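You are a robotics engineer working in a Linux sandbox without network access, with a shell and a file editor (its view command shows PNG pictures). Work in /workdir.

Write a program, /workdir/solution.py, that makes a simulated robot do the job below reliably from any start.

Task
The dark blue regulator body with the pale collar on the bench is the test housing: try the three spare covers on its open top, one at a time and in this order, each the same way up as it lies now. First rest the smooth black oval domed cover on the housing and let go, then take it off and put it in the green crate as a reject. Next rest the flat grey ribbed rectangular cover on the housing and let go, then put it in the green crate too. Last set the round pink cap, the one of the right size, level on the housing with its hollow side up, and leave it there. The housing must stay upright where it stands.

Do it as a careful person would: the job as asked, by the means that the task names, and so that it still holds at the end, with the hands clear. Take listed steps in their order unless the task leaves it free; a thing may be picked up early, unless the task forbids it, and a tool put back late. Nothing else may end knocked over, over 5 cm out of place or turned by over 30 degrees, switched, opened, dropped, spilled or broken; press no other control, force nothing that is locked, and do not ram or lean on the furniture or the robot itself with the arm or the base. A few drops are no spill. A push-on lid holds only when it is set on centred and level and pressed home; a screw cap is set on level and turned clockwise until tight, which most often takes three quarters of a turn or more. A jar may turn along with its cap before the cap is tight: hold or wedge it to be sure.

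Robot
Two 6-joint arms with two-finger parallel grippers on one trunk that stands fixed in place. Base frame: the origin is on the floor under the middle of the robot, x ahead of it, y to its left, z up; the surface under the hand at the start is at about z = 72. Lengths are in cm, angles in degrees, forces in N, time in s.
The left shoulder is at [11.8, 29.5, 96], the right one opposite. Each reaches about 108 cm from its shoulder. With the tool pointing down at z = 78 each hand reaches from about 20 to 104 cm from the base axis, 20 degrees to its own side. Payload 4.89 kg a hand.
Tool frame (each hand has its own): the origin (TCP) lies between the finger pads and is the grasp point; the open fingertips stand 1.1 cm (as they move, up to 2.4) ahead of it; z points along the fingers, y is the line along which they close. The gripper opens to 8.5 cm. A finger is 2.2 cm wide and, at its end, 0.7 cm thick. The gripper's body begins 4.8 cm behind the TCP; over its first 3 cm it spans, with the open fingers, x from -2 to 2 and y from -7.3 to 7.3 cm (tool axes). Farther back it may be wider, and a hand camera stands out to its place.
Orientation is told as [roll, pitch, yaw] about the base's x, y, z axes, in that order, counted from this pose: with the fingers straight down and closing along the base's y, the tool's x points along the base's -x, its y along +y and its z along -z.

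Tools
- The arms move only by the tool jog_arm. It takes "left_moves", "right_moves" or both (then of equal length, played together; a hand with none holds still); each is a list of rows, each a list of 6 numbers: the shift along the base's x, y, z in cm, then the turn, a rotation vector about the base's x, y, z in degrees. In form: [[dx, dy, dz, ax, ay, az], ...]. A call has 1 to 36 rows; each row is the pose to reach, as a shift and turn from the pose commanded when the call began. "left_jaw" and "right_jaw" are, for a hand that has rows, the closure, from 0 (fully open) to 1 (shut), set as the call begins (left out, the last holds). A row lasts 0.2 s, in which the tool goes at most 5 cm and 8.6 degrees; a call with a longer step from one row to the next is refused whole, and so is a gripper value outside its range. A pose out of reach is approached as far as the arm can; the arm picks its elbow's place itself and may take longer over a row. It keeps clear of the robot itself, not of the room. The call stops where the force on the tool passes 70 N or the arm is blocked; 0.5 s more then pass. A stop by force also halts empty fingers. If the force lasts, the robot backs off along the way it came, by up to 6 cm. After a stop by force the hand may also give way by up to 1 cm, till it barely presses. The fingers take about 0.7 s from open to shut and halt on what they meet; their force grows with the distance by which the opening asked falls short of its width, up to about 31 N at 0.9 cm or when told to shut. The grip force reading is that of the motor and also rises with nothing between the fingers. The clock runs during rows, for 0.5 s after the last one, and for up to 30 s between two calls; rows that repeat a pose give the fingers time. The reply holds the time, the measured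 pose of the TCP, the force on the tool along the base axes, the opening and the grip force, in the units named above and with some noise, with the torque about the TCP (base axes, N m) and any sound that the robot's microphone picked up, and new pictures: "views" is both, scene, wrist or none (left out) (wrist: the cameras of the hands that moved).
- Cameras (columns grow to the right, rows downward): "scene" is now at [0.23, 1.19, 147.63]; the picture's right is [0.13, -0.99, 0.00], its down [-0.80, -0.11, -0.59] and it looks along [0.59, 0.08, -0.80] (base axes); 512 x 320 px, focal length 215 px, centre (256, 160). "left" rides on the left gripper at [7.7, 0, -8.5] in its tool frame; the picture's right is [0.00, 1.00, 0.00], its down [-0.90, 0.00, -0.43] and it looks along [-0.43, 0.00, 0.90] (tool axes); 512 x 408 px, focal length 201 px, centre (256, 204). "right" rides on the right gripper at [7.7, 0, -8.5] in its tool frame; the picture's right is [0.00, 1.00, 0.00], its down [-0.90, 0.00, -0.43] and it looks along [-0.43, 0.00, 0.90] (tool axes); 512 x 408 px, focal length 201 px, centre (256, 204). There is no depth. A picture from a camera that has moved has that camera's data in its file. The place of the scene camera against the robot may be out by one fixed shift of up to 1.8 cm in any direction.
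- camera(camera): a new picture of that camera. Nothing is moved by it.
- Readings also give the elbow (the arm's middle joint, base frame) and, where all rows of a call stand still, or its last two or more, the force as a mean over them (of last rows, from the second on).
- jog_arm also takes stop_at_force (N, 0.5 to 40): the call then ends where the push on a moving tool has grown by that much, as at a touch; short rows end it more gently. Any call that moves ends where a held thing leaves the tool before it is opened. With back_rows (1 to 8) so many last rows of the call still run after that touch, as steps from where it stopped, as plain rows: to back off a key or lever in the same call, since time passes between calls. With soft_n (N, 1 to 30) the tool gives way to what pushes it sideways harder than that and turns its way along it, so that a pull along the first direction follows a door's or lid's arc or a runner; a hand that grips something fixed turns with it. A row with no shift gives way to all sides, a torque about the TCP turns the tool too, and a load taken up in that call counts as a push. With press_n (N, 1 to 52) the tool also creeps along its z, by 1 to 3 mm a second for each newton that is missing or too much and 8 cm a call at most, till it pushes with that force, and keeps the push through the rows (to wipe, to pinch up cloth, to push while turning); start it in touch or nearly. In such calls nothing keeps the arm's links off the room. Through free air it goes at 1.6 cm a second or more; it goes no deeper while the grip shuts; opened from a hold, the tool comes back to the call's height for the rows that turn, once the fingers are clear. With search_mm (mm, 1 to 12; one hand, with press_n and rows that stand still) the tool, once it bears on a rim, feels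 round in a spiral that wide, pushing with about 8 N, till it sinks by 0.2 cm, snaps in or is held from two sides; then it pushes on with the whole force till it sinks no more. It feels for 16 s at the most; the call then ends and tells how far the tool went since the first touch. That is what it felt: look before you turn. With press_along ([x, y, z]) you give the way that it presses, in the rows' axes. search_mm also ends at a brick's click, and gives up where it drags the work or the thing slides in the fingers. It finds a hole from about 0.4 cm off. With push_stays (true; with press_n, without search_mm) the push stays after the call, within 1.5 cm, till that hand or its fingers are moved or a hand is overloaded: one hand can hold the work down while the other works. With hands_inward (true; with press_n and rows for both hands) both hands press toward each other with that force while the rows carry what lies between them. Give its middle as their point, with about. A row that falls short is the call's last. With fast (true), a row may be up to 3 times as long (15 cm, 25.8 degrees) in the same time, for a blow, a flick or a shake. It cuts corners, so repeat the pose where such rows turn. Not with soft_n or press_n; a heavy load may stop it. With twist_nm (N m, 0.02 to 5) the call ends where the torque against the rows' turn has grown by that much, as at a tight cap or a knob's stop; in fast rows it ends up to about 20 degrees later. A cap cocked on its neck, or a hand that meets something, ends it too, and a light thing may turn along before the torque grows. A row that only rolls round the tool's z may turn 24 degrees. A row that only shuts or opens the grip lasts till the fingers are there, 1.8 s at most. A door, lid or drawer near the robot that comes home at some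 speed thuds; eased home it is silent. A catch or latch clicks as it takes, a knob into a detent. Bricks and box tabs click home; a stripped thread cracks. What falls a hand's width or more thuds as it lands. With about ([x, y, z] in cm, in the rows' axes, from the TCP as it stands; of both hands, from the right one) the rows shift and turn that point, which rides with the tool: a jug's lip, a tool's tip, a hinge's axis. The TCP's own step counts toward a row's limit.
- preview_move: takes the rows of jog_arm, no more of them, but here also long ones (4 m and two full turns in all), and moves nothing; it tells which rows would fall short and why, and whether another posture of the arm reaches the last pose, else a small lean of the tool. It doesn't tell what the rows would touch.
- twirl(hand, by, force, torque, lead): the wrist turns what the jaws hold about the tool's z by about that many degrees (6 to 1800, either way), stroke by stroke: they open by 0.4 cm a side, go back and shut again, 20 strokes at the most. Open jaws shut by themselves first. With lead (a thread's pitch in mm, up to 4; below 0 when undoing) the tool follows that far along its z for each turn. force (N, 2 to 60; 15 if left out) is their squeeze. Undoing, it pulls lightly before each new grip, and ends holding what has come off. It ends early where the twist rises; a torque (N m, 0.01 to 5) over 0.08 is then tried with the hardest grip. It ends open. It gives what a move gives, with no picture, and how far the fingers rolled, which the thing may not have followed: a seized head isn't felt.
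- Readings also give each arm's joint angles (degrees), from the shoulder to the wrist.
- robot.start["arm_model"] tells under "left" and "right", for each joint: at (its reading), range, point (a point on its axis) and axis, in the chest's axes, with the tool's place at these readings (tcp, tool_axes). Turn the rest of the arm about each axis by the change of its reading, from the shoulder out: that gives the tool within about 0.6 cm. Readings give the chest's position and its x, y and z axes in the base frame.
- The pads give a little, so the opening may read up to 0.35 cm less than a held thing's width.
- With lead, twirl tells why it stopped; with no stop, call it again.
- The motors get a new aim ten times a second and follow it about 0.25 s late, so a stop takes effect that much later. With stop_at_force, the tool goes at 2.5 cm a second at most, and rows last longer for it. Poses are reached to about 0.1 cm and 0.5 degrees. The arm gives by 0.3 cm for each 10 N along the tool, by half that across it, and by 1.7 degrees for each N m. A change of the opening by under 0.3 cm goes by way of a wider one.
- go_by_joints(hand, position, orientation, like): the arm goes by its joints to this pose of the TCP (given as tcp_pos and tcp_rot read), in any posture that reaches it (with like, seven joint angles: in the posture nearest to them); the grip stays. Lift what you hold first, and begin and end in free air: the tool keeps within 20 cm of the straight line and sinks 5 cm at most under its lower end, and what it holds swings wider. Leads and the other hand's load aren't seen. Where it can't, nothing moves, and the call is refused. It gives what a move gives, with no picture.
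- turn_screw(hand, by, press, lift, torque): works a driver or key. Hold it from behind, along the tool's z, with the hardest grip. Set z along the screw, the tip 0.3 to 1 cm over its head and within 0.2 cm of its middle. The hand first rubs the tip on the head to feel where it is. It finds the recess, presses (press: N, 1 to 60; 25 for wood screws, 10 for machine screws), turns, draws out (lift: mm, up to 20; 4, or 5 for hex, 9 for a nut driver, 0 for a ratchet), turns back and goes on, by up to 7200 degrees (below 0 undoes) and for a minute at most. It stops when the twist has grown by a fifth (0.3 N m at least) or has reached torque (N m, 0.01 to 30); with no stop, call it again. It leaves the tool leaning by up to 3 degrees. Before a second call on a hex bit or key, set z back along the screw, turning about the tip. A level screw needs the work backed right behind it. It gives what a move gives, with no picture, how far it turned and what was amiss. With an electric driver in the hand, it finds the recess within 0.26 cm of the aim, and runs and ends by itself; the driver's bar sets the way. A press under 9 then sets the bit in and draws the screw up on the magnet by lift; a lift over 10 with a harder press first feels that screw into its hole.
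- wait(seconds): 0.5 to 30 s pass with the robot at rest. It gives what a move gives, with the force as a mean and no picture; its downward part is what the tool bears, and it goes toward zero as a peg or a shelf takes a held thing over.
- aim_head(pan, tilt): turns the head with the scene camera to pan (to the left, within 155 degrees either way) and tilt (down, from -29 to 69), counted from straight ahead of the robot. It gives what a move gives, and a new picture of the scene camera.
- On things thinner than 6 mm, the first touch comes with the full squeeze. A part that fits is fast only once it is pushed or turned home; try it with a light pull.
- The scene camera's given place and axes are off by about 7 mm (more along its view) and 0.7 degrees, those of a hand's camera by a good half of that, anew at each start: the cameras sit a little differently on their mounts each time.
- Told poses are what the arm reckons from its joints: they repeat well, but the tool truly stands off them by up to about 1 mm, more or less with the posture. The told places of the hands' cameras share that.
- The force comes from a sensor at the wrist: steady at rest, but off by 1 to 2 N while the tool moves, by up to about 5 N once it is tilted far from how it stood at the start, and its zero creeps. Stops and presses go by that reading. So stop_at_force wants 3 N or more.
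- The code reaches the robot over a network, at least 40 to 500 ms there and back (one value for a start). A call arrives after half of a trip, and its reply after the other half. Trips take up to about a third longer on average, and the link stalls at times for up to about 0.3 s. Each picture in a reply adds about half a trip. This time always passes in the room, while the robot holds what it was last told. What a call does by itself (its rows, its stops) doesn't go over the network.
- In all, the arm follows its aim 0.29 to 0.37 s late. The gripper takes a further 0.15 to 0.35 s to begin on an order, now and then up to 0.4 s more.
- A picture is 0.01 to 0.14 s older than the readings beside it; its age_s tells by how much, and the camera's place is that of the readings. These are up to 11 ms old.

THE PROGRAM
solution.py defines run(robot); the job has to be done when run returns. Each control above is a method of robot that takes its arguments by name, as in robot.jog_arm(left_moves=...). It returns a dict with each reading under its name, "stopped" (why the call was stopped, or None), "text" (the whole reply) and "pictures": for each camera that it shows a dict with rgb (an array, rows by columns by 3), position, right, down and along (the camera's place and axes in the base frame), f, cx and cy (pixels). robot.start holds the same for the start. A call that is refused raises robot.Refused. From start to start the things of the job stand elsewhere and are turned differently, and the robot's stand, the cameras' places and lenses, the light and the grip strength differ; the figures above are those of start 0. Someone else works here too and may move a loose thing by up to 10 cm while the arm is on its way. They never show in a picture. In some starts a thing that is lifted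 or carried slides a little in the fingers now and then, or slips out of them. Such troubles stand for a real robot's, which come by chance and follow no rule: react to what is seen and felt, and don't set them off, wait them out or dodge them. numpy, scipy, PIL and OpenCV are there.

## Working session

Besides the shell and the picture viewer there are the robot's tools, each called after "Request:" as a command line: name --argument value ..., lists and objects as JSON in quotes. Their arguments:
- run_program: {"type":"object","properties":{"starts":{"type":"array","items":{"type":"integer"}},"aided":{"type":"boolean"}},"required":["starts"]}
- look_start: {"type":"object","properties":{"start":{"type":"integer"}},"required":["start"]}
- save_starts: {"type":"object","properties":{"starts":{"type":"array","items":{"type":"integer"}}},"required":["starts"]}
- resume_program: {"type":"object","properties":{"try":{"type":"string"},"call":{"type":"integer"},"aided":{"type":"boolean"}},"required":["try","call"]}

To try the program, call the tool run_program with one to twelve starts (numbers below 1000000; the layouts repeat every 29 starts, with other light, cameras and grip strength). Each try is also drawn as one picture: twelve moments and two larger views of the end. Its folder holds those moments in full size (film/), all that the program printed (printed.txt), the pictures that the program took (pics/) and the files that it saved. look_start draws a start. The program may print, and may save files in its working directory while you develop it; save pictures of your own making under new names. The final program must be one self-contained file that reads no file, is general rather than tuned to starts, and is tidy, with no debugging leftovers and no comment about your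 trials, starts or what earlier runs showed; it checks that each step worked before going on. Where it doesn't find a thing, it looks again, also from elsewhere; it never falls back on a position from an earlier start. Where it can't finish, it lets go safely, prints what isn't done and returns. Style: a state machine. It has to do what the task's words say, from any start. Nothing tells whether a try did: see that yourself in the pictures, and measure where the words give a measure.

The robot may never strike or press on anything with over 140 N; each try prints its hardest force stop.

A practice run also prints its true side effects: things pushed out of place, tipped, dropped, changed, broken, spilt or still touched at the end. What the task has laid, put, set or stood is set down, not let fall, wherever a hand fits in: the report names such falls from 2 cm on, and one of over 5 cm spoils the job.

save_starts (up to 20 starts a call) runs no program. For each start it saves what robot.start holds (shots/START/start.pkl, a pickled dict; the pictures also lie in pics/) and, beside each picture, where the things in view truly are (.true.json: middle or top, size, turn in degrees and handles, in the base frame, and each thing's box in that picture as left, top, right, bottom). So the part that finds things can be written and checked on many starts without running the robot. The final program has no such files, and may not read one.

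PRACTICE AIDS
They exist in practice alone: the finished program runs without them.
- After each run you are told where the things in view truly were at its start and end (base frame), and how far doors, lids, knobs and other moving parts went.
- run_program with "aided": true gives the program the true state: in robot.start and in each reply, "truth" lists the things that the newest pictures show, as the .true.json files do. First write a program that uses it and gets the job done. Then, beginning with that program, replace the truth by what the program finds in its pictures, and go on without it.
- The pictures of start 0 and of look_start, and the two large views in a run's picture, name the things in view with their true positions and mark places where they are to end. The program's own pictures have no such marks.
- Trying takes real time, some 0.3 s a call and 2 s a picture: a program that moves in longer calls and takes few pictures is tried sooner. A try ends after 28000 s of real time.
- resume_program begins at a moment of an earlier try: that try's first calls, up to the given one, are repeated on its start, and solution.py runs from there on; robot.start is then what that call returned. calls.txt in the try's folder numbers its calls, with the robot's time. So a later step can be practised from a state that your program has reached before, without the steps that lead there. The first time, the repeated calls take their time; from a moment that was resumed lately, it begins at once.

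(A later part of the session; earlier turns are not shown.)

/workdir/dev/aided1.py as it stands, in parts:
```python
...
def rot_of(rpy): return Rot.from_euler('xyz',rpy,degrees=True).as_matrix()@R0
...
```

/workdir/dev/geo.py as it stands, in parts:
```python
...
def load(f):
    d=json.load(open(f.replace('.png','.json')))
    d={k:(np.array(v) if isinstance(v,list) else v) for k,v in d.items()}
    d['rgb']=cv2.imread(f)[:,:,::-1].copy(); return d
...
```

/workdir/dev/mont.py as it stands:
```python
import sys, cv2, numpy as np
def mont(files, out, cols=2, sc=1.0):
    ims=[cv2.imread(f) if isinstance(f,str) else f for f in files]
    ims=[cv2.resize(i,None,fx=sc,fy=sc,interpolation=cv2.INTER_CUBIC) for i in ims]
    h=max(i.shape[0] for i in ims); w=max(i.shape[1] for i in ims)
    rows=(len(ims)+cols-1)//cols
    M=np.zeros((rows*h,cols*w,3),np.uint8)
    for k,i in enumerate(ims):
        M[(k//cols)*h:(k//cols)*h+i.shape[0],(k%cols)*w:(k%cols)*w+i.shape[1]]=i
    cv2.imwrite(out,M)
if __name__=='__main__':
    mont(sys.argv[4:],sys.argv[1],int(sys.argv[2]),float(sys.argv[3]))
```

```bash
cd /workdir; grep -n -B3 -A12 "LOST\|MOVED" runs/005_start{0,1,3,4,6}/printed.txt | grep -v "joint\|elbow\|chest\|head pan" | sed 's/runs.005_//; s/printed.txt//' | cut -c1-175 | head -70; python3 - <<'E'
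import pickle
for s in (1,4):
    S=pickle.load(open(f'runs/005_start{s}/shots.pkl','rb'))
    print([(x['tag'],x['truth']['green crate']['centre'][:2]) for x in S[:9]])
E
```

```text
start0/-19-touch t 54.3 cmd [86.38 22.31 78.33] [86.38, 22.31, 78.33] [0.0, 0.1, 0.0] F [0.7, 0.3, 0.1] gap 7.79 30.7
start0/-20-close t 59.3 cmd [91.4  22.11 85.7 ] [91.32, 22.15, 85.66] [0.1, 0.1, -0.9] F [0.3, 0.2, -0.1] gap 8.51 0.1
start0/-21-      domed [86.4, 22.2, 78.3] 180.0 0 rel [ 4.92 -0.04  7.36] H [86.4, 22.2, 74.6] C [40.5, -19.1, 80.5]
start0/:22:MOVED
start0/-23-close t 60.8 cmd [91.4 22.2 84.9] [91.44, 22.23, 84.88] [0.1, 0.1, 0.1] F [0.3, 0.0, 0.1] gap 8.51 0.1
start0/-24-      domed [86.4, 22.2, 78.3] 180.0 0 rel [ 5.04 -0.03  6.58] H [86.4, 22.2, 74.6] C [40.5, -19.1, 80.5]
start0/-25-hover t 62.6 cmd [86.4 22.2 81.6] [86.37, 22.25, 81.6] [0.1, 0.1, 0.1] F [-0.1, 0.1, -0.6] gap 8.51 0.0
start0/-26-      domed [86.4, 22.2, 78.3] 180.0 0 rel [-0.03 -0.05  3.3 ] H [86.4, 22.2, 74.6] C [40.5, -19.1, 80.5]
start0/-27-grip t 68.3 cmd [86.4  22.2  78.07] [86.38, 22.24, 78.09] [0.1, 0.1, 0.1] F [-0.1, -0.2, -0.1] gap 7.79 30.4
start0/-28-      domed [86.4, 22.2, 78.3] 180.0 0 rel [-0.02 -0.04 -0.21] H [86.4, 22.2, 74.6] C [40.5, -19.1, 80.5]
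start0/-29-lift t 69.8 cmd [86.4  22.2  81.27] [86.37, 22.23, 81.28] [0.1, 0.1, 0.1] F [0.0, 0.0, -0.4] gap 7.79 31.1
start0/-30-      domed [86.4, 22.2, 81.5] 180.0 0 rel [-0.03 -0.03 -0.22] H [86.4, 22.2, 74.6] C [40.5, -19.1, 80.5]
start0/-31-crate t 75.7 cmd [ 43.5 -25.1  96. ] [43.46, -25.1, 95.98] [0.1, 0.1, 0.1] F [1.1, 0.5, -0.3] gap 7.79 30.4
start0/-32-      domed [43.4, -25.1, 96.2] 180.0 0 rel [ 0.06  0.   -0.22] H [86.4, 22.2, 74.6] C [40.5, -19.1, 80.5]
start0/-33-stopped stopped in row 18 (left hand): the force on the tool changed by as much as was asked; the commanded pose now lies on the row's line, as far along as the too
start0/-34-touch t 82.8 cmd [ 43.53 -25.08  74.58] [43.53, -25.08, 74.58] [0.0, 0.1, 0.1] F [0.2, 0.8, 0.5] gap 7.79 30.7
--
start0/-55-touch t 113.4 cmd [86.39 22.25 79.11] [86.39, 22.25, 79.11] [-0.1, 0.0, 0.1] F [0.2, 1.2, 0.9] gap 4.79 30.3
start0/-56-close t 118.5 cmd [91.4 22.2 85.7] [91.33, 22.21, 85.69] [-0.1, 0.1, 0.1] F [-0.3, 0.1, 0.2] gap 6.61 0.0
start0/-57-      ribbed [86.4, 22.2, 77.1] 0.0 0 rel [ 4.93 -0.01  8.59] H [86.4, 22.2, 74.6] C [40.5, -19.1, 80.5]
start0/:58:MOVED
start0/-59-close t 120.0 cmd [91.4 22.2 84.9] [91.46, 22.21, 84.88] [-0.1, 0.1, 0.1] F [0.4, 0.4, 0.1] gap 6.61 0.1
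start0/-60-      ribbed [86.4, 22.2, 77.1] 0.0 0 rel [ 5.06 -0.01  7.78] H [86.4, 22.2, 74.6] C [40.5, -19.1, 80.5]
start0/-61-hover t 121.7 cmd [86.4  22.2  79.95] [86.4, 22.25, 79.91] [-0.1, 0.0, 0.1] F [0.6, -0.2, 0.6] gap 6.61 0.1
start0/-62-      ribbed [86.4, 22.2, 77.1] 0.0 0 rel [ 0.   -0.05  2.81] H [86.4, 22.2, 74.6] C [40.5, -19.1, 80.5]
start0/-63-grip t 126.2 cmd [86.4  22.2  78.84] [86.37, 22.23, 78.86] [-0.1, 0.1, 0.1] F [0.4, -0.5, -0.2] gap 4.79 30.5
start0/-64-      ribbed [86.4, 22.2, 77.2] 0.0 0 rel [-0.03 -0.03  1.66] H [86.4, 22.2, 74.6] C [40.5, -19.1, 80.5]
start0/-65-lift t 127.7 cmd [86.4  22.2  82.04] [86.41, 22.23, 82.05] [-0.1, 0.1, 0.1] F [0.5, 0.3, -1.2] gap 4.79 30.5
start0/-66-      ribbed [86.4, 22.2, 80.4] 0.0 0 rel [ 0.01 -0.03  1.65] H [86.4, 22.2, 74.6] C [40.5, -19.1, 80.5]
start0/-67-crate t 133.2 cmd [ 43.5 -13.1  96. ] [43.5, -13.08, 95.97] [0.0, -0.1, 0.2] F [0.6, 0.6, -0.9] gap 4.79 30.6
start0/-68-      ribbed [43.5, -13.1, 94.3] 0.0 0 rel [ 0.   -0.02  1.67] H [86.4, 22.2, 74.6] C [40.5, -19.1, 80.5]
start0/-69-stopped stopped in row 18 (left hand): the force on the tool changed by as much as was asked; the commanded pose now lies on the row's line, as far along as the too
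start0/-70-touch t 140.2 cmd [ 43.51 -13.11  75.3 ] [43.51, -13.11, 75.3] [0.0, -0.1, 0.2] F [0.8, -0.1, 0.4] gap 4.79 30.4
--
start1/-19-touch t 59.7 cmd [81.56 17.25 78.39] [81.56, 17.25, 78.39] [0.2, 0.0, -0.3] F [0.1, 0.3, 0.3] gap 7.79 39.9
start1/-20-close t 65.1 cmd [86.5 17.2 85.7] [86.46, 17.13, 85.7] [-0.3, 0.1, 0.2] F [-0.3, -0.9, -0.8] gap 8.51 0.0
start1/-21-      domed [81.4, 17.1, 78.3] -180.0 0 rel [ 5.06 -0.03  7.4 ] H [81.4, 17.2, 74.6] C [35.7, -24.2, 80.5]
start1/:22:MOVED
start1/-23-close t 67.0 cmd [86.4 17.1 84.9] [86.38, 17.06, 84.88] [-0.3, 0.0, 0.2] F [-0.3, -0.6, -0.3] gap 8.51 0.1
start1/-24-      domed [81.4, 17.1, 78.3] -180.0 0 rel [4.98 0.04 6.58] H [81.4, 17.2, 74.6] C [35.7, -24.2, 80.5]
start1/-25-hover t 69.0 cmd [81.4 17.1 81.6] [81.33, 17.05, 81.62] [-0.3, 0.0, 0.2] F [0.3, -0.4, -0.2] gap 8.51 0.0
start1/-26-      domed [81.4, 17.1, 78.3] -180.0 0 rel [-0.07  0.05  3.32] H [81.4, 17.2, 74.6] C [35.7, -24.2, 80.5]
start1/-27-grip t 75.1 cmd [81.4  17.1  78.07] [81.35, 17.07, 78.07] [-0.3, 0.0, 0.2] F [0.1, -0.3, -0.4] gap 7.75 40.1
start1/-28-      domed [81.4, 17.1, 78.3] -180.0 1 rel [-0.05  0.03 -0.23] H [81.4, 17.2, 74.6] C [35.7, -24.2, 80.5]
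start1/-29-lift t 77.0 cmd [81.4  17.1  81.27] [81.38, 17.08, 81.25] [-0.3, 0.0, 0.2] F [0.1, -1.0, -1.5] gap 7.75 39.4
start1/-30-      domed [81.4, 17.1, 81.5] -180.0 1 rel [-0.02  0.02 -0.25] H [81.4, 17.2, 74.6] C [35.7, -24.2, 80.5]
start1/-31-crate t 83.3 cmd [ 38.7 -30.2  96. ] [38.67, -30.25, 95.96] [-0.3, 0.0, 0.2] F [-0.5, -0.7, -1.5] gap 7.72 37.1
start1/-32-      domed [38.7, -30.2, 96.3] -180.0 7 rel [-0.03  0.05 -0.34] H [81.4, 17.2, 74.6] C [35.7, -24.2, 80.5]
start1/-33-stopped stopped in row 17 (left hand): the force on the tool changed by as much as was asked; the commanded pose now lies on the row's line, as far along as the too
start1/-34-touch t 90.7 cmd [ 38.65 -30.26  74.74] [38.65, -30.26, 74.74] [-0.2, 0.0, 0.2] F [-0.2, -1.5, -0.2] gap 7.72 37.3
--
start1/-48-lift t 114.1 cmd [58.8  15.7  77.54] [58.75, 15.81, 77.54] [0.0, 0.2, -12.2] F [0.6, -0.4, -0.9] gap 4.79 39.5
start1/-49-      ribbed [58.8, 15.8, 75.5] -12.0 0 rel [-0.05  0.    2.04] H [81.4, 17.2, 74.6] C [35.7, -24.2, 80.5]
start1/-50-stopped stopped in row 11 (left hand): the held thing left the tool; the commanded pose is now the measured one
start1/:51:LOST t 118.5 cmd [84.07 17.04 82.17] [84.07, 17.04, 82.17] [0.0, 0.2, -1.2] F [-0.3, -1.0, -0.3] gap 0.69 2.5
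start1/-52-0, -0.0003, 0.0002], [0.0003, 1.0, 0.0003], [-0.0002, -0.0003, 1.0]]
start1/-54-stopped in row 11 (left hand): the held thing left the tool; the commanded pose is now the measured one
start1/-55-lost t 120.4 cmd [84.07 17.04 85.17] [84.0, 17.15, 85.1] [0.0, 0.5, -1.2] F [0.1, -0.8, -1.3] gap 8.48 0.0
start1/-56-      ribbed [83.0, 12.3, 72.7] 12.0 10 rel [ 0.85 -4.87 12.4 ] H [81.4, 17.2, 74.6] C [35.7, -24.2, 80.5]
start1/-57-close t 122.4 cmd [87.89 13.34 80.  ] [87.86, 13.42, 79.85] [0.0, 0.4, 12.1] F [0.0, -0.8, -0.4] gap 6.6 0.0
start1/-58-      ribbed [83.0, 12.3, 72.7] 12.0 10 rel [ 4.99 -0.09  7.15] H [81.4, 17.2, 74.6] C [35.7, -24.2, 80.5]
start1/-59-hover t 124.5 cmd [83.   12.3  75.95] [82.95, 12.37, 75.89] [0.0, 0.3, 12.0] F [1.3, -0.5, -0.2] gap 6.6 0.1
start1/-60-      ribbed [83.0, 12.3, 72.6] 13.0 6 rel [-0.03 -0.08  3.29] H [79.1, 17.7, 74.6] C [35.7, -24.2, 80.5]
start1/-61-stopped stopped in row 5 (left hand): the force on the tool changed by as much as was asked; the commanded pose now lies on the row's line, as far along as the tool
start1/-62-stopped stopped in row 5 (left hand): the force on the tool changed by as much as was asked; the commanded pose now lies on the row's line, as far along as the tool
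start1/-63-touch t 128.6 cmd [82.98 12.35 74.5 ] [82.98, 12.35, 74.5] [0.1, 0.4, 12.1] F [0.2, -0.5, -0.3] gap 6.6 1.0
--
start1/-67-lift t 133.9 cmd [83.  12.3 77.5] [83.0, 12.37, 77.43] [0.0, 0.0, 12.2] F [0.1, -0.2, -1.5] gap 4.88 39.4
start1/-68-      ribbed [82.9, 12.3, 75.3] 15.0 6 rel [ 0.11 -0.05  2.13] H [79.3, 17.1, 74.6] C [35.7, -24.2, 80.5]
start1/-69-stopped stopped in row 2 (left hand): the held thing left the tool; the commanded pose is now the measured one
[('cal', [35.5, -24.1]), ('cal', [35.5, -24.1]), ('cal', [35.5, -24.1]), ('cal', [35.5, -24.1]), ('cal', [35.5, -24.1]), ('cal', [35.5, -24.1]), ('cal', [35.5, -24.1]), ('scene', [35.5, -24.1]), ('high', [35.5, -24.1])]
[('cal', [35.5, -29.1]), ('cal', [35.5, -29.1]), ('cal', [35.5, -29.1]), ('cal', [35.5, -29.1]), ('cal', [35.5, -29.1]), ('cal', [35.5, -29.1]), ('cal', [35.5, -29.1]), ('scene', [35.5, -29.1]), ('high', [35.5, -29.1])]
```

View /workdir/runs/005_start5/film.png

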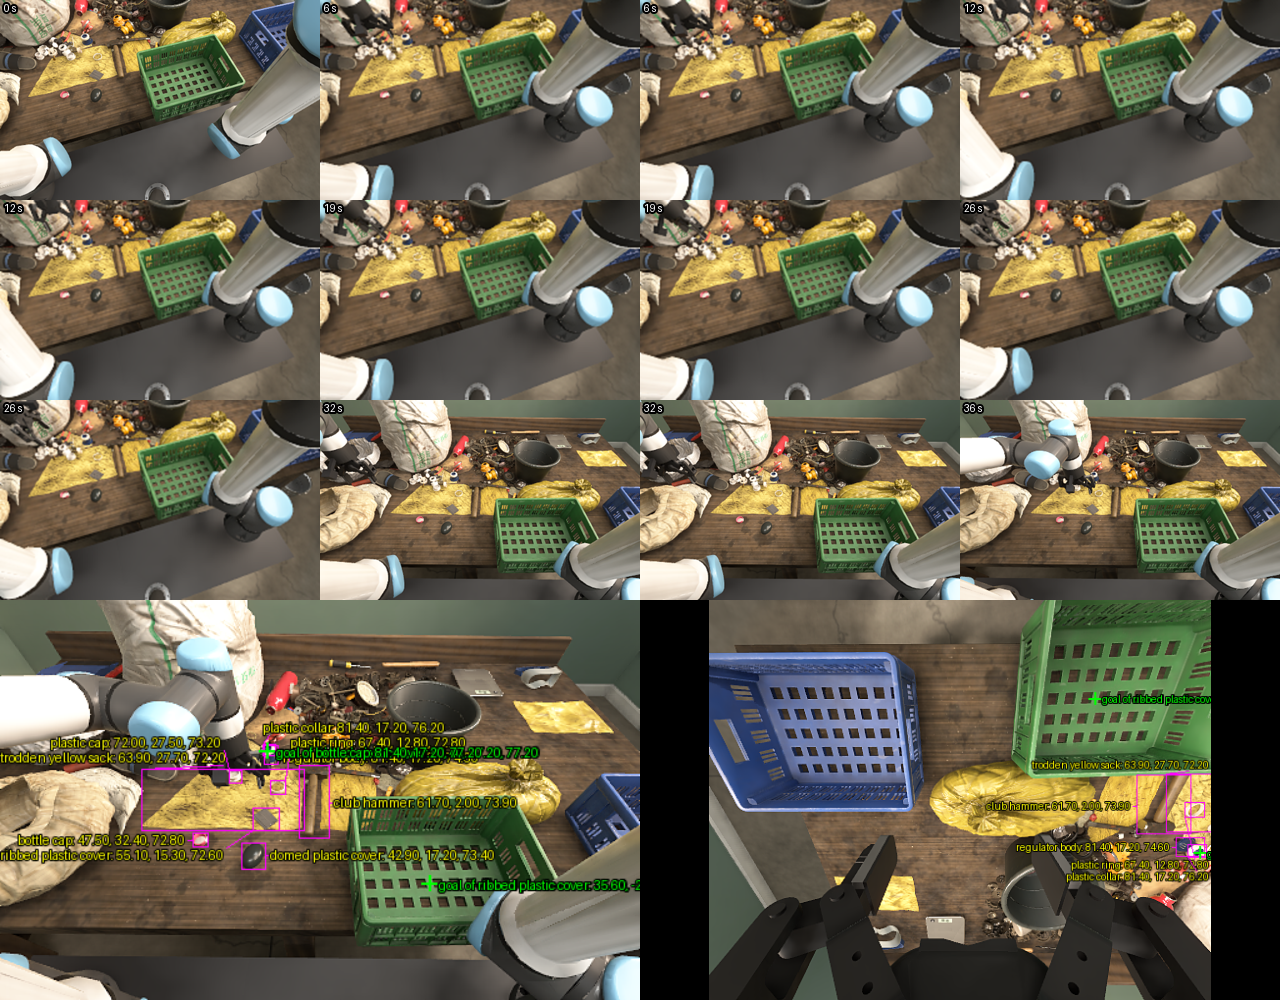

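```bash
cd /workdir; cat > dev/sum1.py <<'E'
import pickle,sys,numpy as np,re
sys.path.insert(0,'dev'); from lib import *
for d in sys.argv[1:]:
    S=pickle.load(open(d+'/shots.pkl','rb')); print(d)
    prev=None
    for x in S:
        n=x['name']
        if not n: continue
        t=x['truth'][n]; rel=rot_of(x['rot']).T@(np.array(t['centre'])-x['tcp'])
        if x['tag']=='grip': g=rel
        odd = x['tag']=='lost' or t['tilt']>2 or (x['tag'] in('lift','housing','above','crate') and np.linalg.norm(rel-g)>0.2)
        if prev is not None:
            for k in prev['truth']:
                if (k!=n or x['tag'] in('high','hover') or (x['tag']=='close' and prev['tag']!='above')) and not (k==prev['name'] and k!=n) and np.linalg.norm(np.subtract(prev['truth'][k]['centre'],x['truth'][k]['centre']))>0.4:
                    print('   moved',k,prev['truth'][k]['centre'],x['truth'][k]['centre'],'at',n,x['tag'])
        if odd: print('  ',n,x['tag'],t['centre'],'yaw',t['yaw'],'tilt',t['tilt'],'rel',np.round(rel,1),'gap',x['gap'])
        prev=x
    for l in open(d+'/printed.txt'):
        if l.startswith('LOST'): print('  ',l[:60])
E
python3 dev/sum1.py runs/005_start{0,1,3,4,6}
```

```text
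runs/005_start0
runs/005_start1
   domed crate [38.7, -30.2, 96.3] yaw -180.0 tilt 7 rel [-0.   0.  -0.3] gap 7.72
   ribbed lost [83.0, 12.3, 72.7] yaw 12.0 tilt 10 rel [ 0.8 -4.9 12.4] gap 8.48
   ribbed close [83.0, 12.3, 72.7] yaw 12.0 tilt 10 rel [ 4.9 -0.1  7.2] gap 6.6
   moved regulator body [81.4, 17.2, 74.6] [79.1, 17.7, 74.6] at ribbed hover
   ribbed hover [83.0, 12.3, 72.6] yaw 13.0 tilt 6 rel [-0.1 -0.1  3.3] gap 6.6
   moved regulator body [79.1, 17.7, 74.6] [79.4, 17.0, 74.7] at ribbed grip
   ribbed grip [83.0, 12.3, 72.6] yaw 15.0 tilt 6 rel [ 0.1 -0.   2.2] gap 4.88
   ribbed lift [82.9, 12.3, 75.3] yaw 15.0 tilt 6 rel [ 0.1 -0.   2.1] gap 4.88
   ribbed lost [82.9, 12.3, 72.6] yaw 14.0 tilt 7 rel [ 0.3 -0.3 12.4] gap 8.51
   ribbed close [82.9, 12.3, 72.6] yaw 14.0 tilt 7 rel [ 4.9 -0.   7.4] gap 6.63
   moved regulator body [79.3, 17.1, 74.6] [78.7, 17.2, 74.6] at ribbed hover
   ribbed hover [82.9, 12.3, 72.6] yaw 14.0 tilt 7 rel [-0.   0.   3.3] gap 6.63
   moved regulator body [78.7, 17.2, 74.6] [79.0, 16.5, 74.7] at ribbed grip
   ribbed grip [82.9, 12.2, 72.6] yaw 19.0 tilt 6 rel [0.  0.  2.2] gap 4.92
   ribbed lift [82.8, 12.3, 75.2] yaw 19.0 tilt 6 rel [-0.   0.1  2.2] gap 4.92
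   ribbed housing [84.3, 16.7, 79.7] yaw 3.0 tilt 7 rel [ 0.  -0.   2.2] gap 4.85
   ribbed above [78.9, 16.7, 78.3] yaw 3.0 tilt 7 rel [0.1 0.  2.2] gap 4.85
   LOST t 118.5 cmd [84.07 17.04 82.17] [84.07, 17.04, 82.17] [
   LOST t 136.4 cmd [83.22 12.68 81.97] [83.22, 12.68, 81.97] [
runs/005_start3
runs/005_start4
   domed housing [86.8, 12.1, 82.3] yaw 0.0 tilt 10 rel [ 0.  -0.1 -0.3] gap 7.68
   domed above [81.5, 12.1, 79.9] yaw 0.0 tilt 14 rel [-0.  -0.2 -0.5] gap 7.52
   ribbed lost [59.9, 7.6, 72.6] yaw -77.0 tilt 0 rel [ 0.1  0.2 12.4] gap 8.52
   ribbed crate [38.8, -23.2, 93.9] yaw 0.0 tilt 0 rel [-0.1  0.   2.1] gap 4.8
   LOST t 126.3 cmd [59.77  7.54 82.15] [59.77, 7.54, 82.15] [0
runs/005_start6
```

```bash
cd /workdir; cat > dev/t2.py <<'E'
import pickle,sys; sys.path.insert(0,'dev')
from mont import mont
S=pickle.load(open('runs/005_start1/shots.pkl','rb'))
ims=[x['pic']['rgb'][:,:,::-1] for x in S[:7]]
ims+=[x['pic']['rgb'][:,:,::-1] for x in S if x['tag']=='lost'][:1]
mont(ims,'dev/a.png',4,0.9)
ims=[pickle.load(open(f'shots/{s}/start.pkl','rb'))['pictures']['left']['rgb'][:270,40:340,::-1] for s in range(40)]
mont(ims,'dev/b.png',8,0.78)
E
python3 dev/t2.py
```

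```text
(no output)
```

View /workdir/dev/a.png

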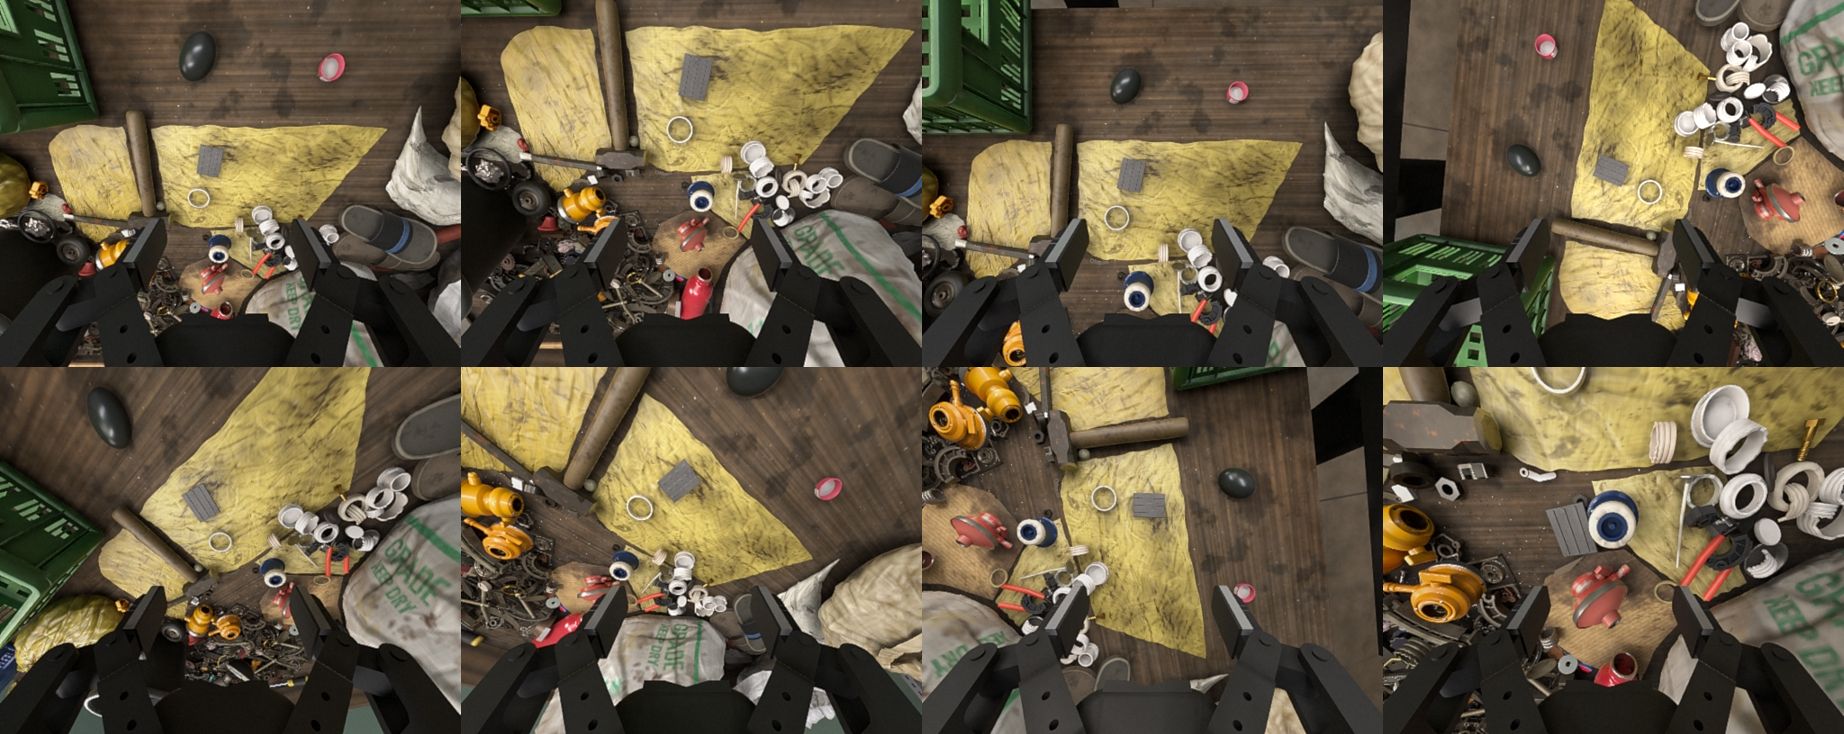

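View /workdir/dev/b.png

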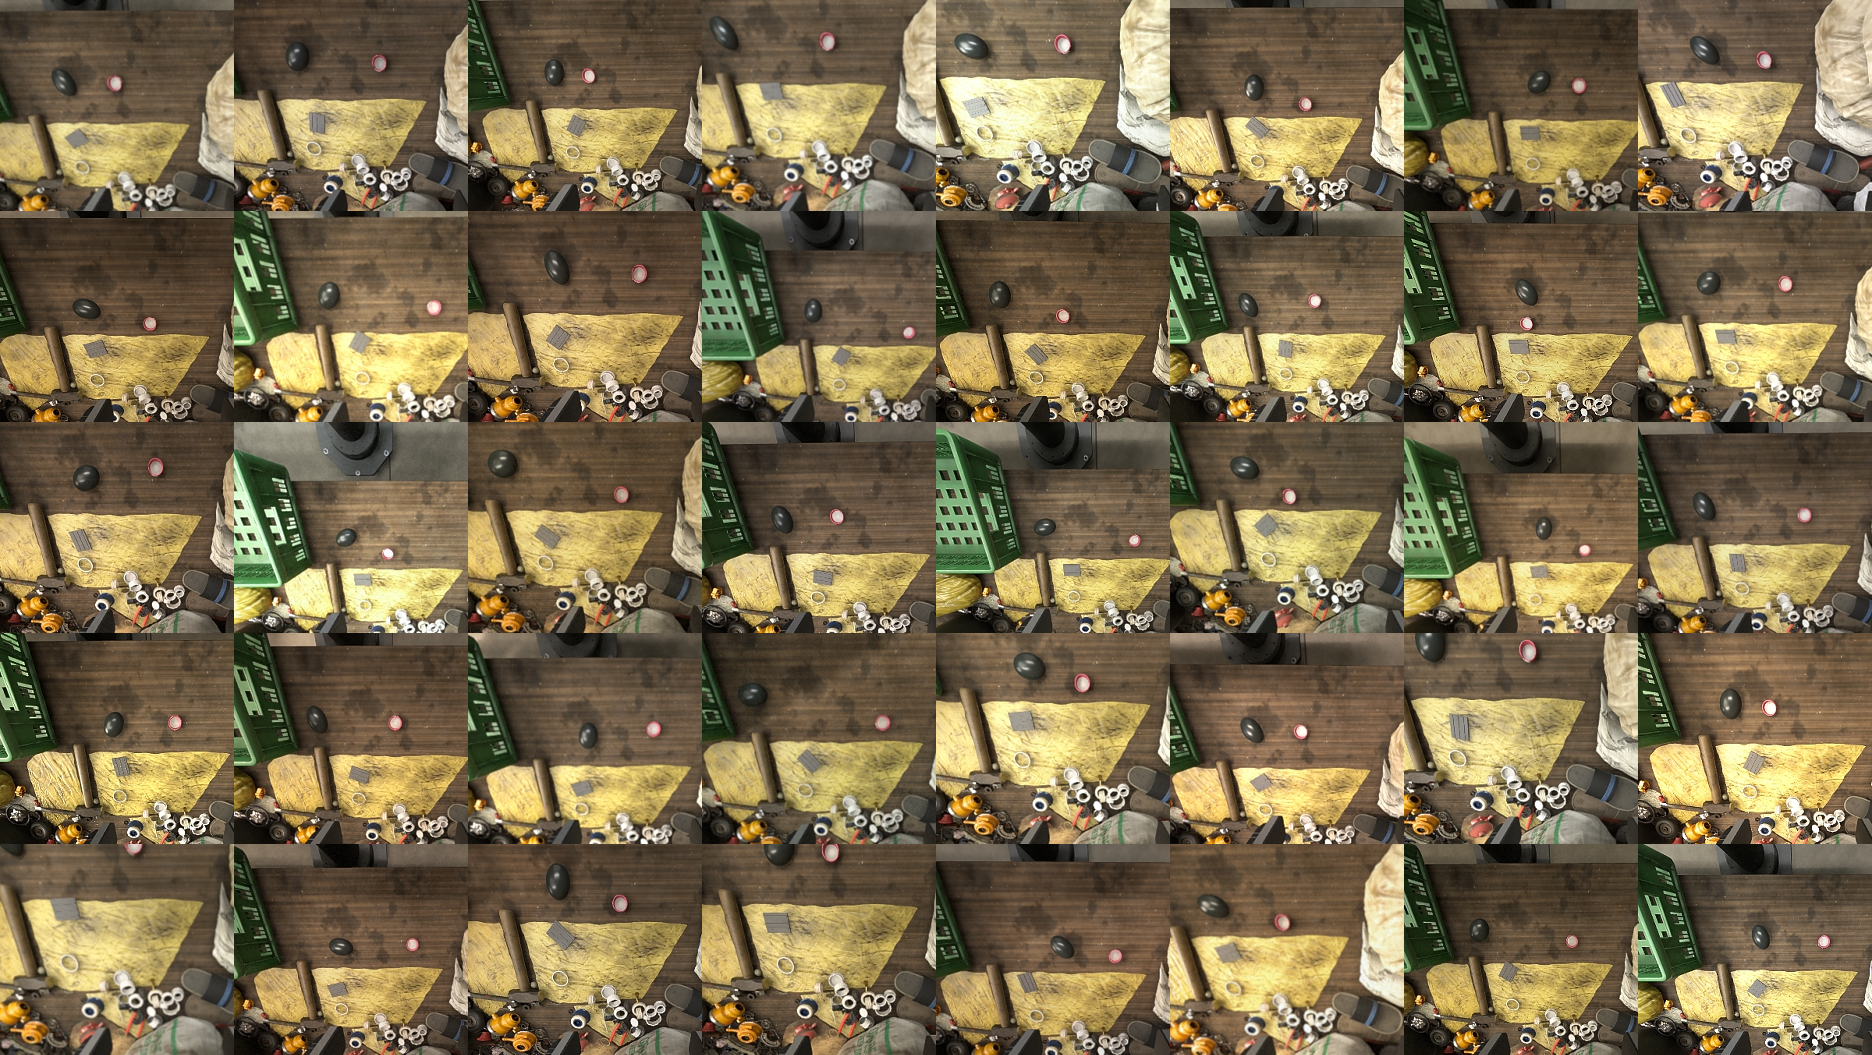

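```bash
cd /workdir; cat > dev/cal.py <<'E'
import numpy as np, cv2, pickle, sys, time, itertools
from scipy.optimize import least_squares
from scipy.spatial.transform import Rotation as Rot
class View:
    def __init__(s,pic,m=np.zeros(8)):
        s.rgb=pic['rgb']; A=np.column_stack([pic['right'],pic['down'],pic['along']])
        s.A=A@Rot.from_rotvec(m[3:6],degrees=True).as_matrix(); s.eye=pic['position']+A@m[:3]
        s.f=pic['f']*(1+m[6]/100); s.c=np.array([pic['cx'],pic['cy']])-0.5; s.k=m[7]/100
    def pixels(s,P):
        q=(P-s.eye)@s.A; n=q[...,:2]/np.maximum(q[...,2:],0.1)
        return s.c+s.f*n*(1-s.k*np.minimum((n**2).sum(-1,keepdims=True),4))
    def rays(s,uv):
        n=(uv-s.c)/s.f; n=n*(1+s.k*(n**2).sum(-1,keepdims=True))
        d=np.concatenate([n,np.ones(n.shape[:-1]+(1,))],-1)@s.A.T
        return d/np.linalg.norm(d,axis=-1,keepdims=True)
def clear(uv):
    u,v=uv[...,0],uv[...,1]
    return (u>2)&(u<509)&(v>2)&((v<226)|((abs(u-256)<62)&(v<338)))
def matches(pics,m,centre,z,res=0.15,n=480):
    a=(np.arange(n)-n/2)*res; G=np.stack(list(np.meshgrid(centre[0]+a,centre[1]+a))+[np.full((n,n),z)],-1)
    V=[View(p,m) for p in pics]; O=[];M=[]
    for v in V:
        uv=v.pixels(G).astype(np.float32)
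        g=np.log(cv2.remap(cv2.cvtColor(v.rgb,cv2.COLOR_RGB2GRAY).astype(np.float32),uv[...,0],uv[...,1],cv2.INTER_LINEAR,borderMode=cv2.BORDER_REPLICATE)+15)
        g=cv2.GaussianBlur(g,(0,0),1.0)-cv2.GaussianBlur(g,(0,0),5)
        O.append(np.clip(128+250*g,0,255).astype(np.uint8)); M.append(cv2.erode(clear(uv).astype(np.uint8),np.ones((21,21))))
    out=[]
    for i,j in itertools.combinations(range(len(V)),2):
        p=cv2.goodFeaturesToTrack(O[i],250,0.005,9,mask=M[i]&M[j],blockSize=7)
        if p is None: continue
        q,ok,err=cv2.calcOpticalFlowPyrLK(O[i],O[j],p,None,winSize=(17,17),maxLevel=2)
        p=p[:,0];q=q[:,0]
        ncc=np.array([np.corrcoef(cv2.getRectSubPix(O[i],(17,17),tuple(map(float,a))).ravel(),cv2.getRectSubPix(O[j],(17,17),tuple(map(float,b))).ravel())[0,1] if k else 0 for a,b,k in zip(p,q,ok[:,0])])
        g=ncc>0.9
        w=lambda x: np.c_[centre+(x[g]-n/2)*res,np.full(g.sum(),z)]
        out.append((i,j,V[i].pixels(w(p)),V[j].pixels(w(q))))
    return out
def tri(a,b,ua,ub):
    ra,rb=a.rays(ua),b.rays(ub); n=np.cross(ra,rb); d=b.eye-a.eye; nn=(n*n).sum(1)
    t=(np.cross(d,rb)*n).sum(1)/nn
    return a.eye+ra*t[:,None], n@d/np.sqrt(nn)
def calibrate(pics,free=6):
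    m=np.zeros(8); z=72.
    for it in range(2):
        ms=matches(pics,m,np.array([60.,20]),z)
        def res(x):
            V=[View(p,np.r_[x,np.zeros(8-free)]) for p in pics]
            return np.concatenate([tri(V[i],V[j],a,b)[1] for i,j,a,b in ms]+[x*0.03])
        r=least_squares(res,m[:free],loss='soft_l1',f_scale=0.03); m=np.r_[r.x,np.zeros(8-free)]
    V=[View(p,m) for p in pics]
    P=np.concatenate([tri(V[i],V[j],a,b)[0] for i,j,a,b in ms if np.linalg.norm(V[i].eye-V[j].eye)>8])
    return m,np.median(abs(r.fun)),len(r.fun),np.percentile(P[:,2],[10,25,50,75]), np.sqrt(np.diag(np.linalg.inv(r.jac.T@r.jac)))*0.03
if __name__=='__main__':
    np.set_printoptions(precision=2,suppress=True,linewidth=200)
    for s in (0,1,3,4,5,6):
        S=pickle.load(open(f'runs/005_start{s}/shots.pkl','rb')); pics=[x['pic'] for x in S if x['tag']=='cal']
        for idx,free in ((range(7),8),(range(7),6),((0,1,3,6),6),((0,3,4,5,6),6)):
            t=time.time(); r=calibrate([pics[i] for i in idx],free); print(s,r[0],round(r[1],3),*r[2:],round(time.time()-t,1))
E
python3 dev/cal.py 2>&1 | grep -v Warn
```

```text
0 [ 0.03 -0.09 -0.01 -0.18 -0.21  0.19  0.46 -0.15] 0.029 4076 [71.81 71.97 72.15 72.33] [0.   0.01 0.02 0.01 0.01 0.01 0.06 0.03] 1.2
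0 [ 0.03 -0.08  0.16 -0.17 -0.22  0.2   0.    0.  ] 0.029 4060 [71.84 71.98 72.17 72.34] [0.   0.01 0.   0.01 0.01 0.01] 1.0
0 [ 0.01 -0.09  0.29 -0.16 -0.19  0.1   0.    0.  ] 0.027 1253 [71.78 71.91 72.07 72.19] [0.01 0.01 0.01 0.01 0.01 0.01] 0.4
0 [ 0.03 -0.11  0.21 -0.18 -0.24  0.3   0.    0.  ] 0.028 1864 [71.8  71.96 72.14 72.42] [0.01 0.01 0.01 0.01 0.01 0.01] 0.6
1 [ 0.23 -0.24 -0.56  0.27 -0.27  0.02  0.27  0.02] 0.021 4062 [71.91 72.12 72.23 72.47] [0.   0.01 0.02 0.01 0.01 0.01 0.05 0.03] 1.2
1 [ 0.23 -0.21 -0.48  0.3  -0.27  0.03  0.    0.  ] 0.021 4033 [71.92 72.12 72.23 72.46] [0.   0.01 0.   0.01 0.01 0.01] 1.1
1 [ 0.23 -0.19 -0.46  0.33 -0.28  0.03  0.    0.  ] 0.021 1293 [71.88 72.1  72.18 72.27] [0.01 0.01 0.01 0.01 0.01 0.01] 0.4
1 [ 0.24 -0.23 -0.46  0.28 -0.28 -0.03  0.    0.  ] 0.023 1806 [71.92 72.13 72.25 72.63] [0.01 0.01 0.01 0.01 0.01 0.01] 0.6
3 [ 0.3  -0.2   0.23  0.54  0.02  0.05  0.57 -0.12] 0.024 4236 [71.92 72.11 72.23 72.45] [0.   0.01 0.02 0.01 0.01 0.01 0.06 0.03] 1.1
3 [ 0.3  -0.18  0.44  0.57  0.01  0.05  0.    0.  ] 0.025 4224 [71.95 72.13 72.25 72.48] [0.   0.01 0.   0.01 0.01 0.01] 1.1
3 [ 0.3  -0.15  0.39  0.58  0.03 -0.02  0.    0.  ] 0.02 1320 [71.98 72.16 72.24 72.34] [0.01 0.01 0.01 0.01 0.01 0.01] 0.4
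3 [ 0.32 -0.18  0.46  0.56 -0.    0.06  0.    0.  ] 0.024 1914 [71.99 72.18 72.31 72.65] [0.01 0.01 0.01 0.01 0.01 0.01] 0.5
4 [-0.1   0.19 -0.48  0.38  0.47 -0.27  0.35  0.  ] 0.022 4076 [71.96 72.11 72.24 72.54] [0.   0.01 0.02 0.01 0.01 0.01 0.06 0.03] 1.0
4 [-0.09  0.22 -0.37  0.42  0.47 -0.27  0.    0.  ] 0.022 4068 [71.99 72.12 72.24 72.55] [0.   0.01 0.   0.01 0.01 0.01] 1.0
4 [-0.1   0.2  -0.31  0.42  0.48 -0.27  0.    0.  ] 0.023 1290 [71.96 72.08 72.17 72.35] [0.01 0.01 0.01 0.01 0.01 0.01] 0.3
4 [-0.1   0.21 -0.4   0.4   0.48 -0.29  0.    0.  ] 0.021 1823 [71.95 72.1  72.22 72.64] [0.01 0.01 0.01 0.01 0.01 0.01] 0.5
5 [ 0.   -0.11 -0.31  0.29 -0.01  0.25  0.2  -0.03] 0.019 4043 [71.97 72.11 72.22 72.39] [0.   0.01 0.02 0.01 0.01 0.01 0.05 0.02] 0.9
5 [ 0.   -0.1  -0.24  0.3  -0.01  0.25  0.    0.  ] 0.019 4029 [71.98 72.12 72.22 72.41] [0.   0.   0.   0.01 0.01 0.01] 0.9
5 [-0.01 -0.1  -0.19  0.3   0.    0.23  0.    0.  ] 0.016 1292 [71.95 72.08 72.17 72.25] [0.01 0.01 0.01 0.01 0.01 0.01] 0.3
5 [-0.   -0.11 -0.19  0.3  -0.02  0.29  0.    0.  ] 0.02 1789 [71.98 72.12 72.24 72.55] [0.01 0.01 0.01 0.01 0.01 0.01] 0.5
6 [-0.24 -0.29 -0.32 -0.43 -0.15 -0.25  0.24 -0.03] 0.025 3974 [71.95 72.12 72.26 72.46] [0.   0.01 0.02 0.01 0.01 0.01 0.06 0.03] 1.0
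6 [-0.24 -0.28 -0.23 -0.41 -0.15 -0.25  0.    0.  ] 0.026 3953 [71.96 72.13 72.26 72.47] [0.   0.01 0.   0.01 0.01 0.01] 0.9
6 [-0.26 -0.3  -0.15 -0.43 -0.13 -0.3   0.    0.  ] 0.021 1266 [71.91 72.08 72.19 72.27] [0.01 0.01 0.01 0.01 0.01 0.01] 0.4
6 [-0.24 -0.31 -0.14 -0.43 -0.17 -0.17  0.    0.  ] 0.027 1779 [71.93 72.11 72.25 72.53] [0.01 0.01 0.01 0.01 0.01 0.01] 0.5
```

```bash
cd /workdir; cat > dev/t3.py <<'E'
import pickle,sys,json,glob; sys.path.insert(0,'dev')
from cal import *
np.set_printoptions(precision=2,suppress=True,linewidth=200)
def disc(c,z,r0,r1):
    a=np.linspace(0,6.28,40); return np.concatenate([np.c_[c[0]+r*np.cos(a),c[1]+r*np.sin(a),np.full(40,z)] for r in np.linspace(r0,r1,4)])
def col(v,P):
    uv=v.pixels(P); k=clear(uv)
    if k.mean()<0.8: return None
    uv=np.round(uv[k]).astype(int); return np.median(v.rgb[uv[:,1],uv[:,0]],0)
def fmt(c): return '      -       ' if c is None else '%3d %5.2f %5.2f'%(c[1],np.log((c[0]+8)/(c[1]+8)),np.log((c[2]+8)/(c[1]+8)))
def row(v,T):
    d,p,c,h=[T[k] for k in('domed','ribbed','bottle','regulator body')]
    return [col(v,P) for P in (disc(d['centre'],d['centre'][2],0.5,2),disc(p['centre'],p['centre'][2],0.5,2),disc(c['centre'],c['centre'][2]+.8,1.6,1.8),disc(h['centre'],76.9,0.3,1.2),disc(h['centre'],76.8,1.8,2.1),disc(d['centre'],72,6,9))]
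A=[]
for s in range(40):
    T={}
    for f in glob.glob(f'shots/{s}/pics/*.true.json'):
        for t in json.load(open(f))['things']:
            for k in('domed','ribbed','bottle','regulator body'):
                if t['name'].startswith(k): T[k]=t
    st=pickle.load(open(f'shots/{s}/start.pkl','rb'))
    for cam in('left','right'):
        r=row(View(st['pictures'][cam]),T)
        if all(r[i] is not None for i in(0,1,5)): A.append([[c[1],np.log((c[0]+8)/(c[1]+8)),np.log((c[2]+8)/(c[1]+8))] for c in (r[0],r[1],r[5])])
A=np.array(A); print(len(A))
for i,n in enumerate(('dome','plate','bench')): print(n,A[:,i].min(0),A[:,i].mean(0),A[:,i].max(0),'rel bench',(A[:,i]-A[:,2]).mean(0),(A[:,i]-A[:,2]).std(0),(A[:,i,0]/A[:,2,0]).min(),(A[:,i,0]/A[:,2,0]).max())
for s in (4,):
    S=pickle.load(open(f'runs/005_start{s}/shots.pkl','rb')); m=calibrate([x['pic'] for x in S if x['tag']=='cal'])[0]
    for x in S:
        if x['tag'] in('scene','lift','above','hover'): continue
        print(s,x['tag'].ljust(7),str(x['name']).ljust(6),' | '.join(fmt(c) for c in row(View(x['pic'],m),x['truth'])),int(np.median(x['pic']['rgb'][:226,:,1])),x['pic']['rgb'][370:400,230:280].mean((0,1)))
E
python3 dev/t3.py 2>&1 | grep -v Warn
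```

```text
76
dome [45.5  -0.13 -0.17] [69.33 -0.01 -0.09] [108.     0.05  -0.01] rel bench [-21.56  -0.19   0.17] [12.99  0.04  0.03] 0.5653846153846154 1.1308411214953271
plate [100.    -0.05  -0.16] [135.36   0.05  -0.08] [206.     0.13  -0.01] rel bench [44.47 -0.12  0.18] [14.91  0.05  0.02] 1.1615384615384616 2.308411214953271
bench [53.5   0.01 -0.39] [90.89  0.18 -0.26] [130.     0.27  -0.19] rel bench [0. 0. 0.] [0. 0. 0.] 1.0 1.0
4 cal     None    90 -0.07 -0.04 | 165  0.00 -0.04 | 141  0.37  0.10 |  55 -0.22  0.30 | 232 -0.00 -0.02 | 123  0.13 -0.22 113 [29.75 30.86 28.6 ]
4 cal     None         -        | 165 -0.01 -0.04 |       -        |  57 -0.24  0.34 | 232 -0.00 -0.02 |       -        164 [30.65 31.01 27.29]
4 cal     None    95 -0.08 -0.04 | 175 -0.01 -0.04 | 145  0.40  0.04 |  56 -0.27  0.36 |       -        | 127  0.12 -0.24 116 [41.1  42.93 41.19]
4 cal     None    84 -0.09 -0.04 | 167 -0.01 -0.04 | 144  0.40  0.09 |       -        |       -        | 120  0.12 -0.23 122 [27.53 26.79 21.82]
4 cal     None    98 -0.06 -0.05 | 184 -0.01 -0.04 |       -        |  59 -0.23  0.34 | 234  0.00 -0.01 | 123  0.13 -0.22 120 [29.28 27.21 20.63]
4 cal     None         -        | 169  0.00 -0.03 | 130  0.49  0.11 |  52 -0.19  0.37 | 244 -0.00 -0.03 |       -        123 [28.51 28.89 23.95]
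4 cal     None    94 -0.08 -0.03 | 182 -0.01 -0.04 |       -        |  58 -0.28  0.35 | 252 -0.01 -0.03 | 123  0.14 -0.22 120 [60.84 61.88 58.47]
4 high    domed   79 -0.09 -0.06 | 150 -0.01 -0.05 | 127  0.45  0.07 |  46 -0.25  0.44 | 225 -0.00 -0.02 | 119  0.12 -0.23 98 [26.45 27.96 26.14]
4 close   domed   52 -0.10 -0.05 | 115 -0.00 -0.05 |       -        |       -        |       -        |  84  0.11 -0.23 88 [22.18 20.24 12.84]
4 grip    domed   38 -0.07 -0.04 |       -        |       -        |       -        |       -        |       -        77 [21.63 19.19 12.4 ]
4 housing domed   46 -0.10 -0.07 |       -        |       -        |  60 -0.27  0.37 | 235 -0.01 -0.03 | 106  0.11 -0.19 113 [34.33 33.21 25.52]
4 close   domed   72 -0.10 -0.07 |       -        |       -        |  83 -0.10 -0.05 |  77 -0.08 -0.07 | 128  0.14 -0.24 120 [35.88 34.76 26.79]
4 close   domed   76 -0.08 -0.06 |       -        |       -        |  88 -0.09 -0.05 |  81 -0.09 -0.07 | 132  0.16 -0.22 125 [38.34 37.22 28.88]
4 grip    domed   46 -0.08 -0.06 |       -        |       -        |  64 -0.08 -0.04 |  52 -0.07 -0.09 | 117  0.11 -0.23 183 [37.02 35.57 26.34]
4 crate   domed   53 -0.08 -0.08 |       -        |       -        |       -        |       -        | 149 -0.33 -0.32 114 [24.32 27.91 26.02]
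4 crated  domed   82 -0.10 -0.07 |       -        |       -        |       -        |       -        | 146 -0.32 -0.31 109 [22.69 26.31 24.32]
4 high    ribbed       -        | 151 -0.01 -0.04 |       -        |  45 -0.28  0.39 | 224 -0.00 -0.04 |       -        133 [28.97 29.51 26.03]
4 close   ribbed       -        | 126 -0.01 -0.05 |       -        |       -        |       -        |       -        144 [30.71 27.55 16.13]
4 grip    ribbed       -        | 135 -0.01 -0.03 |       -        |       -        |       -        |       -        130 [24.84 22.34 12.8 ]
4 lost    ribbed       -        | 157 -0.01 -0.04 |       -        |  37 -0.37  0.47 | 218  0.00 -0.05 |       -        144 [29.9  27.26 17.26]
4 close   ribbed       -        | 135  0.00 -0.04 |       -        |       -        |       -        |       -        156 [33.78 30.49 18.35]
4 grip    ribbed       -        | 140 -0.01 -0.04 |       -        |       -        |       -        |       -        136 [26.25 23.48 13.71]
4 housing ribbed       -        |  82 -0.01 -0.07 |       -        |  63 -0.26  0.34 | 243 -0.01 -0.03 |       -        119 [34.51 33.56 25.77]
4 close   ribbed       -        | 149 -0.01 -0.05 |       -        | 147 -0.00 -0.04 | 149 -0.01 -0.04 |       -        135 [37.18 36.12 27.83]
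4 close   ribbed       -        | 144 -0.00 -0.03 |       -        | 145 -0.01 -0.03 | 145 -0.01 -0.04 |       -        128 [36.03 34.99 26.98]
4 grip    ribbed       -        |  86  0.00 -0.05 |       -        |  88 -0.01 -0.06 |  87 -0.01 -0.06 |       -        185 [36.53 35.05 26.01]
4 crate   ribbed  80 -0.08 -0.06 | 100 -0.00 -0.05 |       -        |       -        |       -        | 140 -0.26 -0.27 105 [19.61 22.44 20.34]
4 crated  ribbed  88 -0.10 -0.06 | 163 -0.02 -0.05 |       -        |       -        |       -        | 160 -0.29 -0.30 122 [24.04 27.3  24.87]
4 high    bottle       -        |       -        | 120  0.38  0.04 |       -        |       -        |       -        104 [18.78 19.38 17.58]
4 close   bottle       -        |       -        | 119  0.55  0.11 |       -        |       -        |       -        106 [20.31 19.72 16.85]
4 grip    bottle       -        |       -        |  87  0.47  0.03 |       -        |       -        |       -        112 [20.56 19.88 16.86]
4 housing bottle       -        |       -        |  88  0.59  0.12 |  65 -0.28  0.35 | 249 -0.01 -0.03 |       -        118 [34.19 33.07 25.65]
4 final   bottle       -        |       -        | 149  0.40  0.09 | 242 -0.01 -0.00 | 166  0.34  0.07 |       -        126 [34.89 33.87 26.05]
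4 final   bottle       -        |       -        | 134  0.42  0.10 | 218  0.02 -0.02 | 145  0.30  0.04 |       -        183 [32.17 31.42 24.08]
```

```bash
cd /workdir; cat > dev/t4.py <<'E'
import pickle,sys,json,glob; sys.path.insert(0,'dev')
from cal import *
from mont import mont
# gripper silhouettes by opening
ims=[]
G={}
for s in (0,1,3,4,6):
    for x in pickle.load(open(f'runs/005_start{s}/shots.pkl','rb')):
        if x['tag']!='scene': G.setdefault(round(x['gap']*5)/5,[]).append(x['pic']['rgb'])
for g in sorted(G):
    if len(G[g])>12:
        im=np.ascontiguousarray(np.percentile(np.array(G[g]),70,axis=0).astype(np.uint8)[:,:,::-1]); print(g,len(G[g]))
        im=cv2.resize(im[200:,:300],None,fx=2,fy=2)
        for u in range(0,300,20):
            for v in range(200,408,20): cv2.circle(im,(2*u,2*(v-200)),2 if u%100 or v%100 else 4,(0,255,0),-1)
        ims.append(im)
mont(ims,'dev/a.png',3)
E
python3 dev/t4.py
```

```text
3.8 20
4.8 39
5.8 25
6.6 41
7.8 29
8.6 72
```

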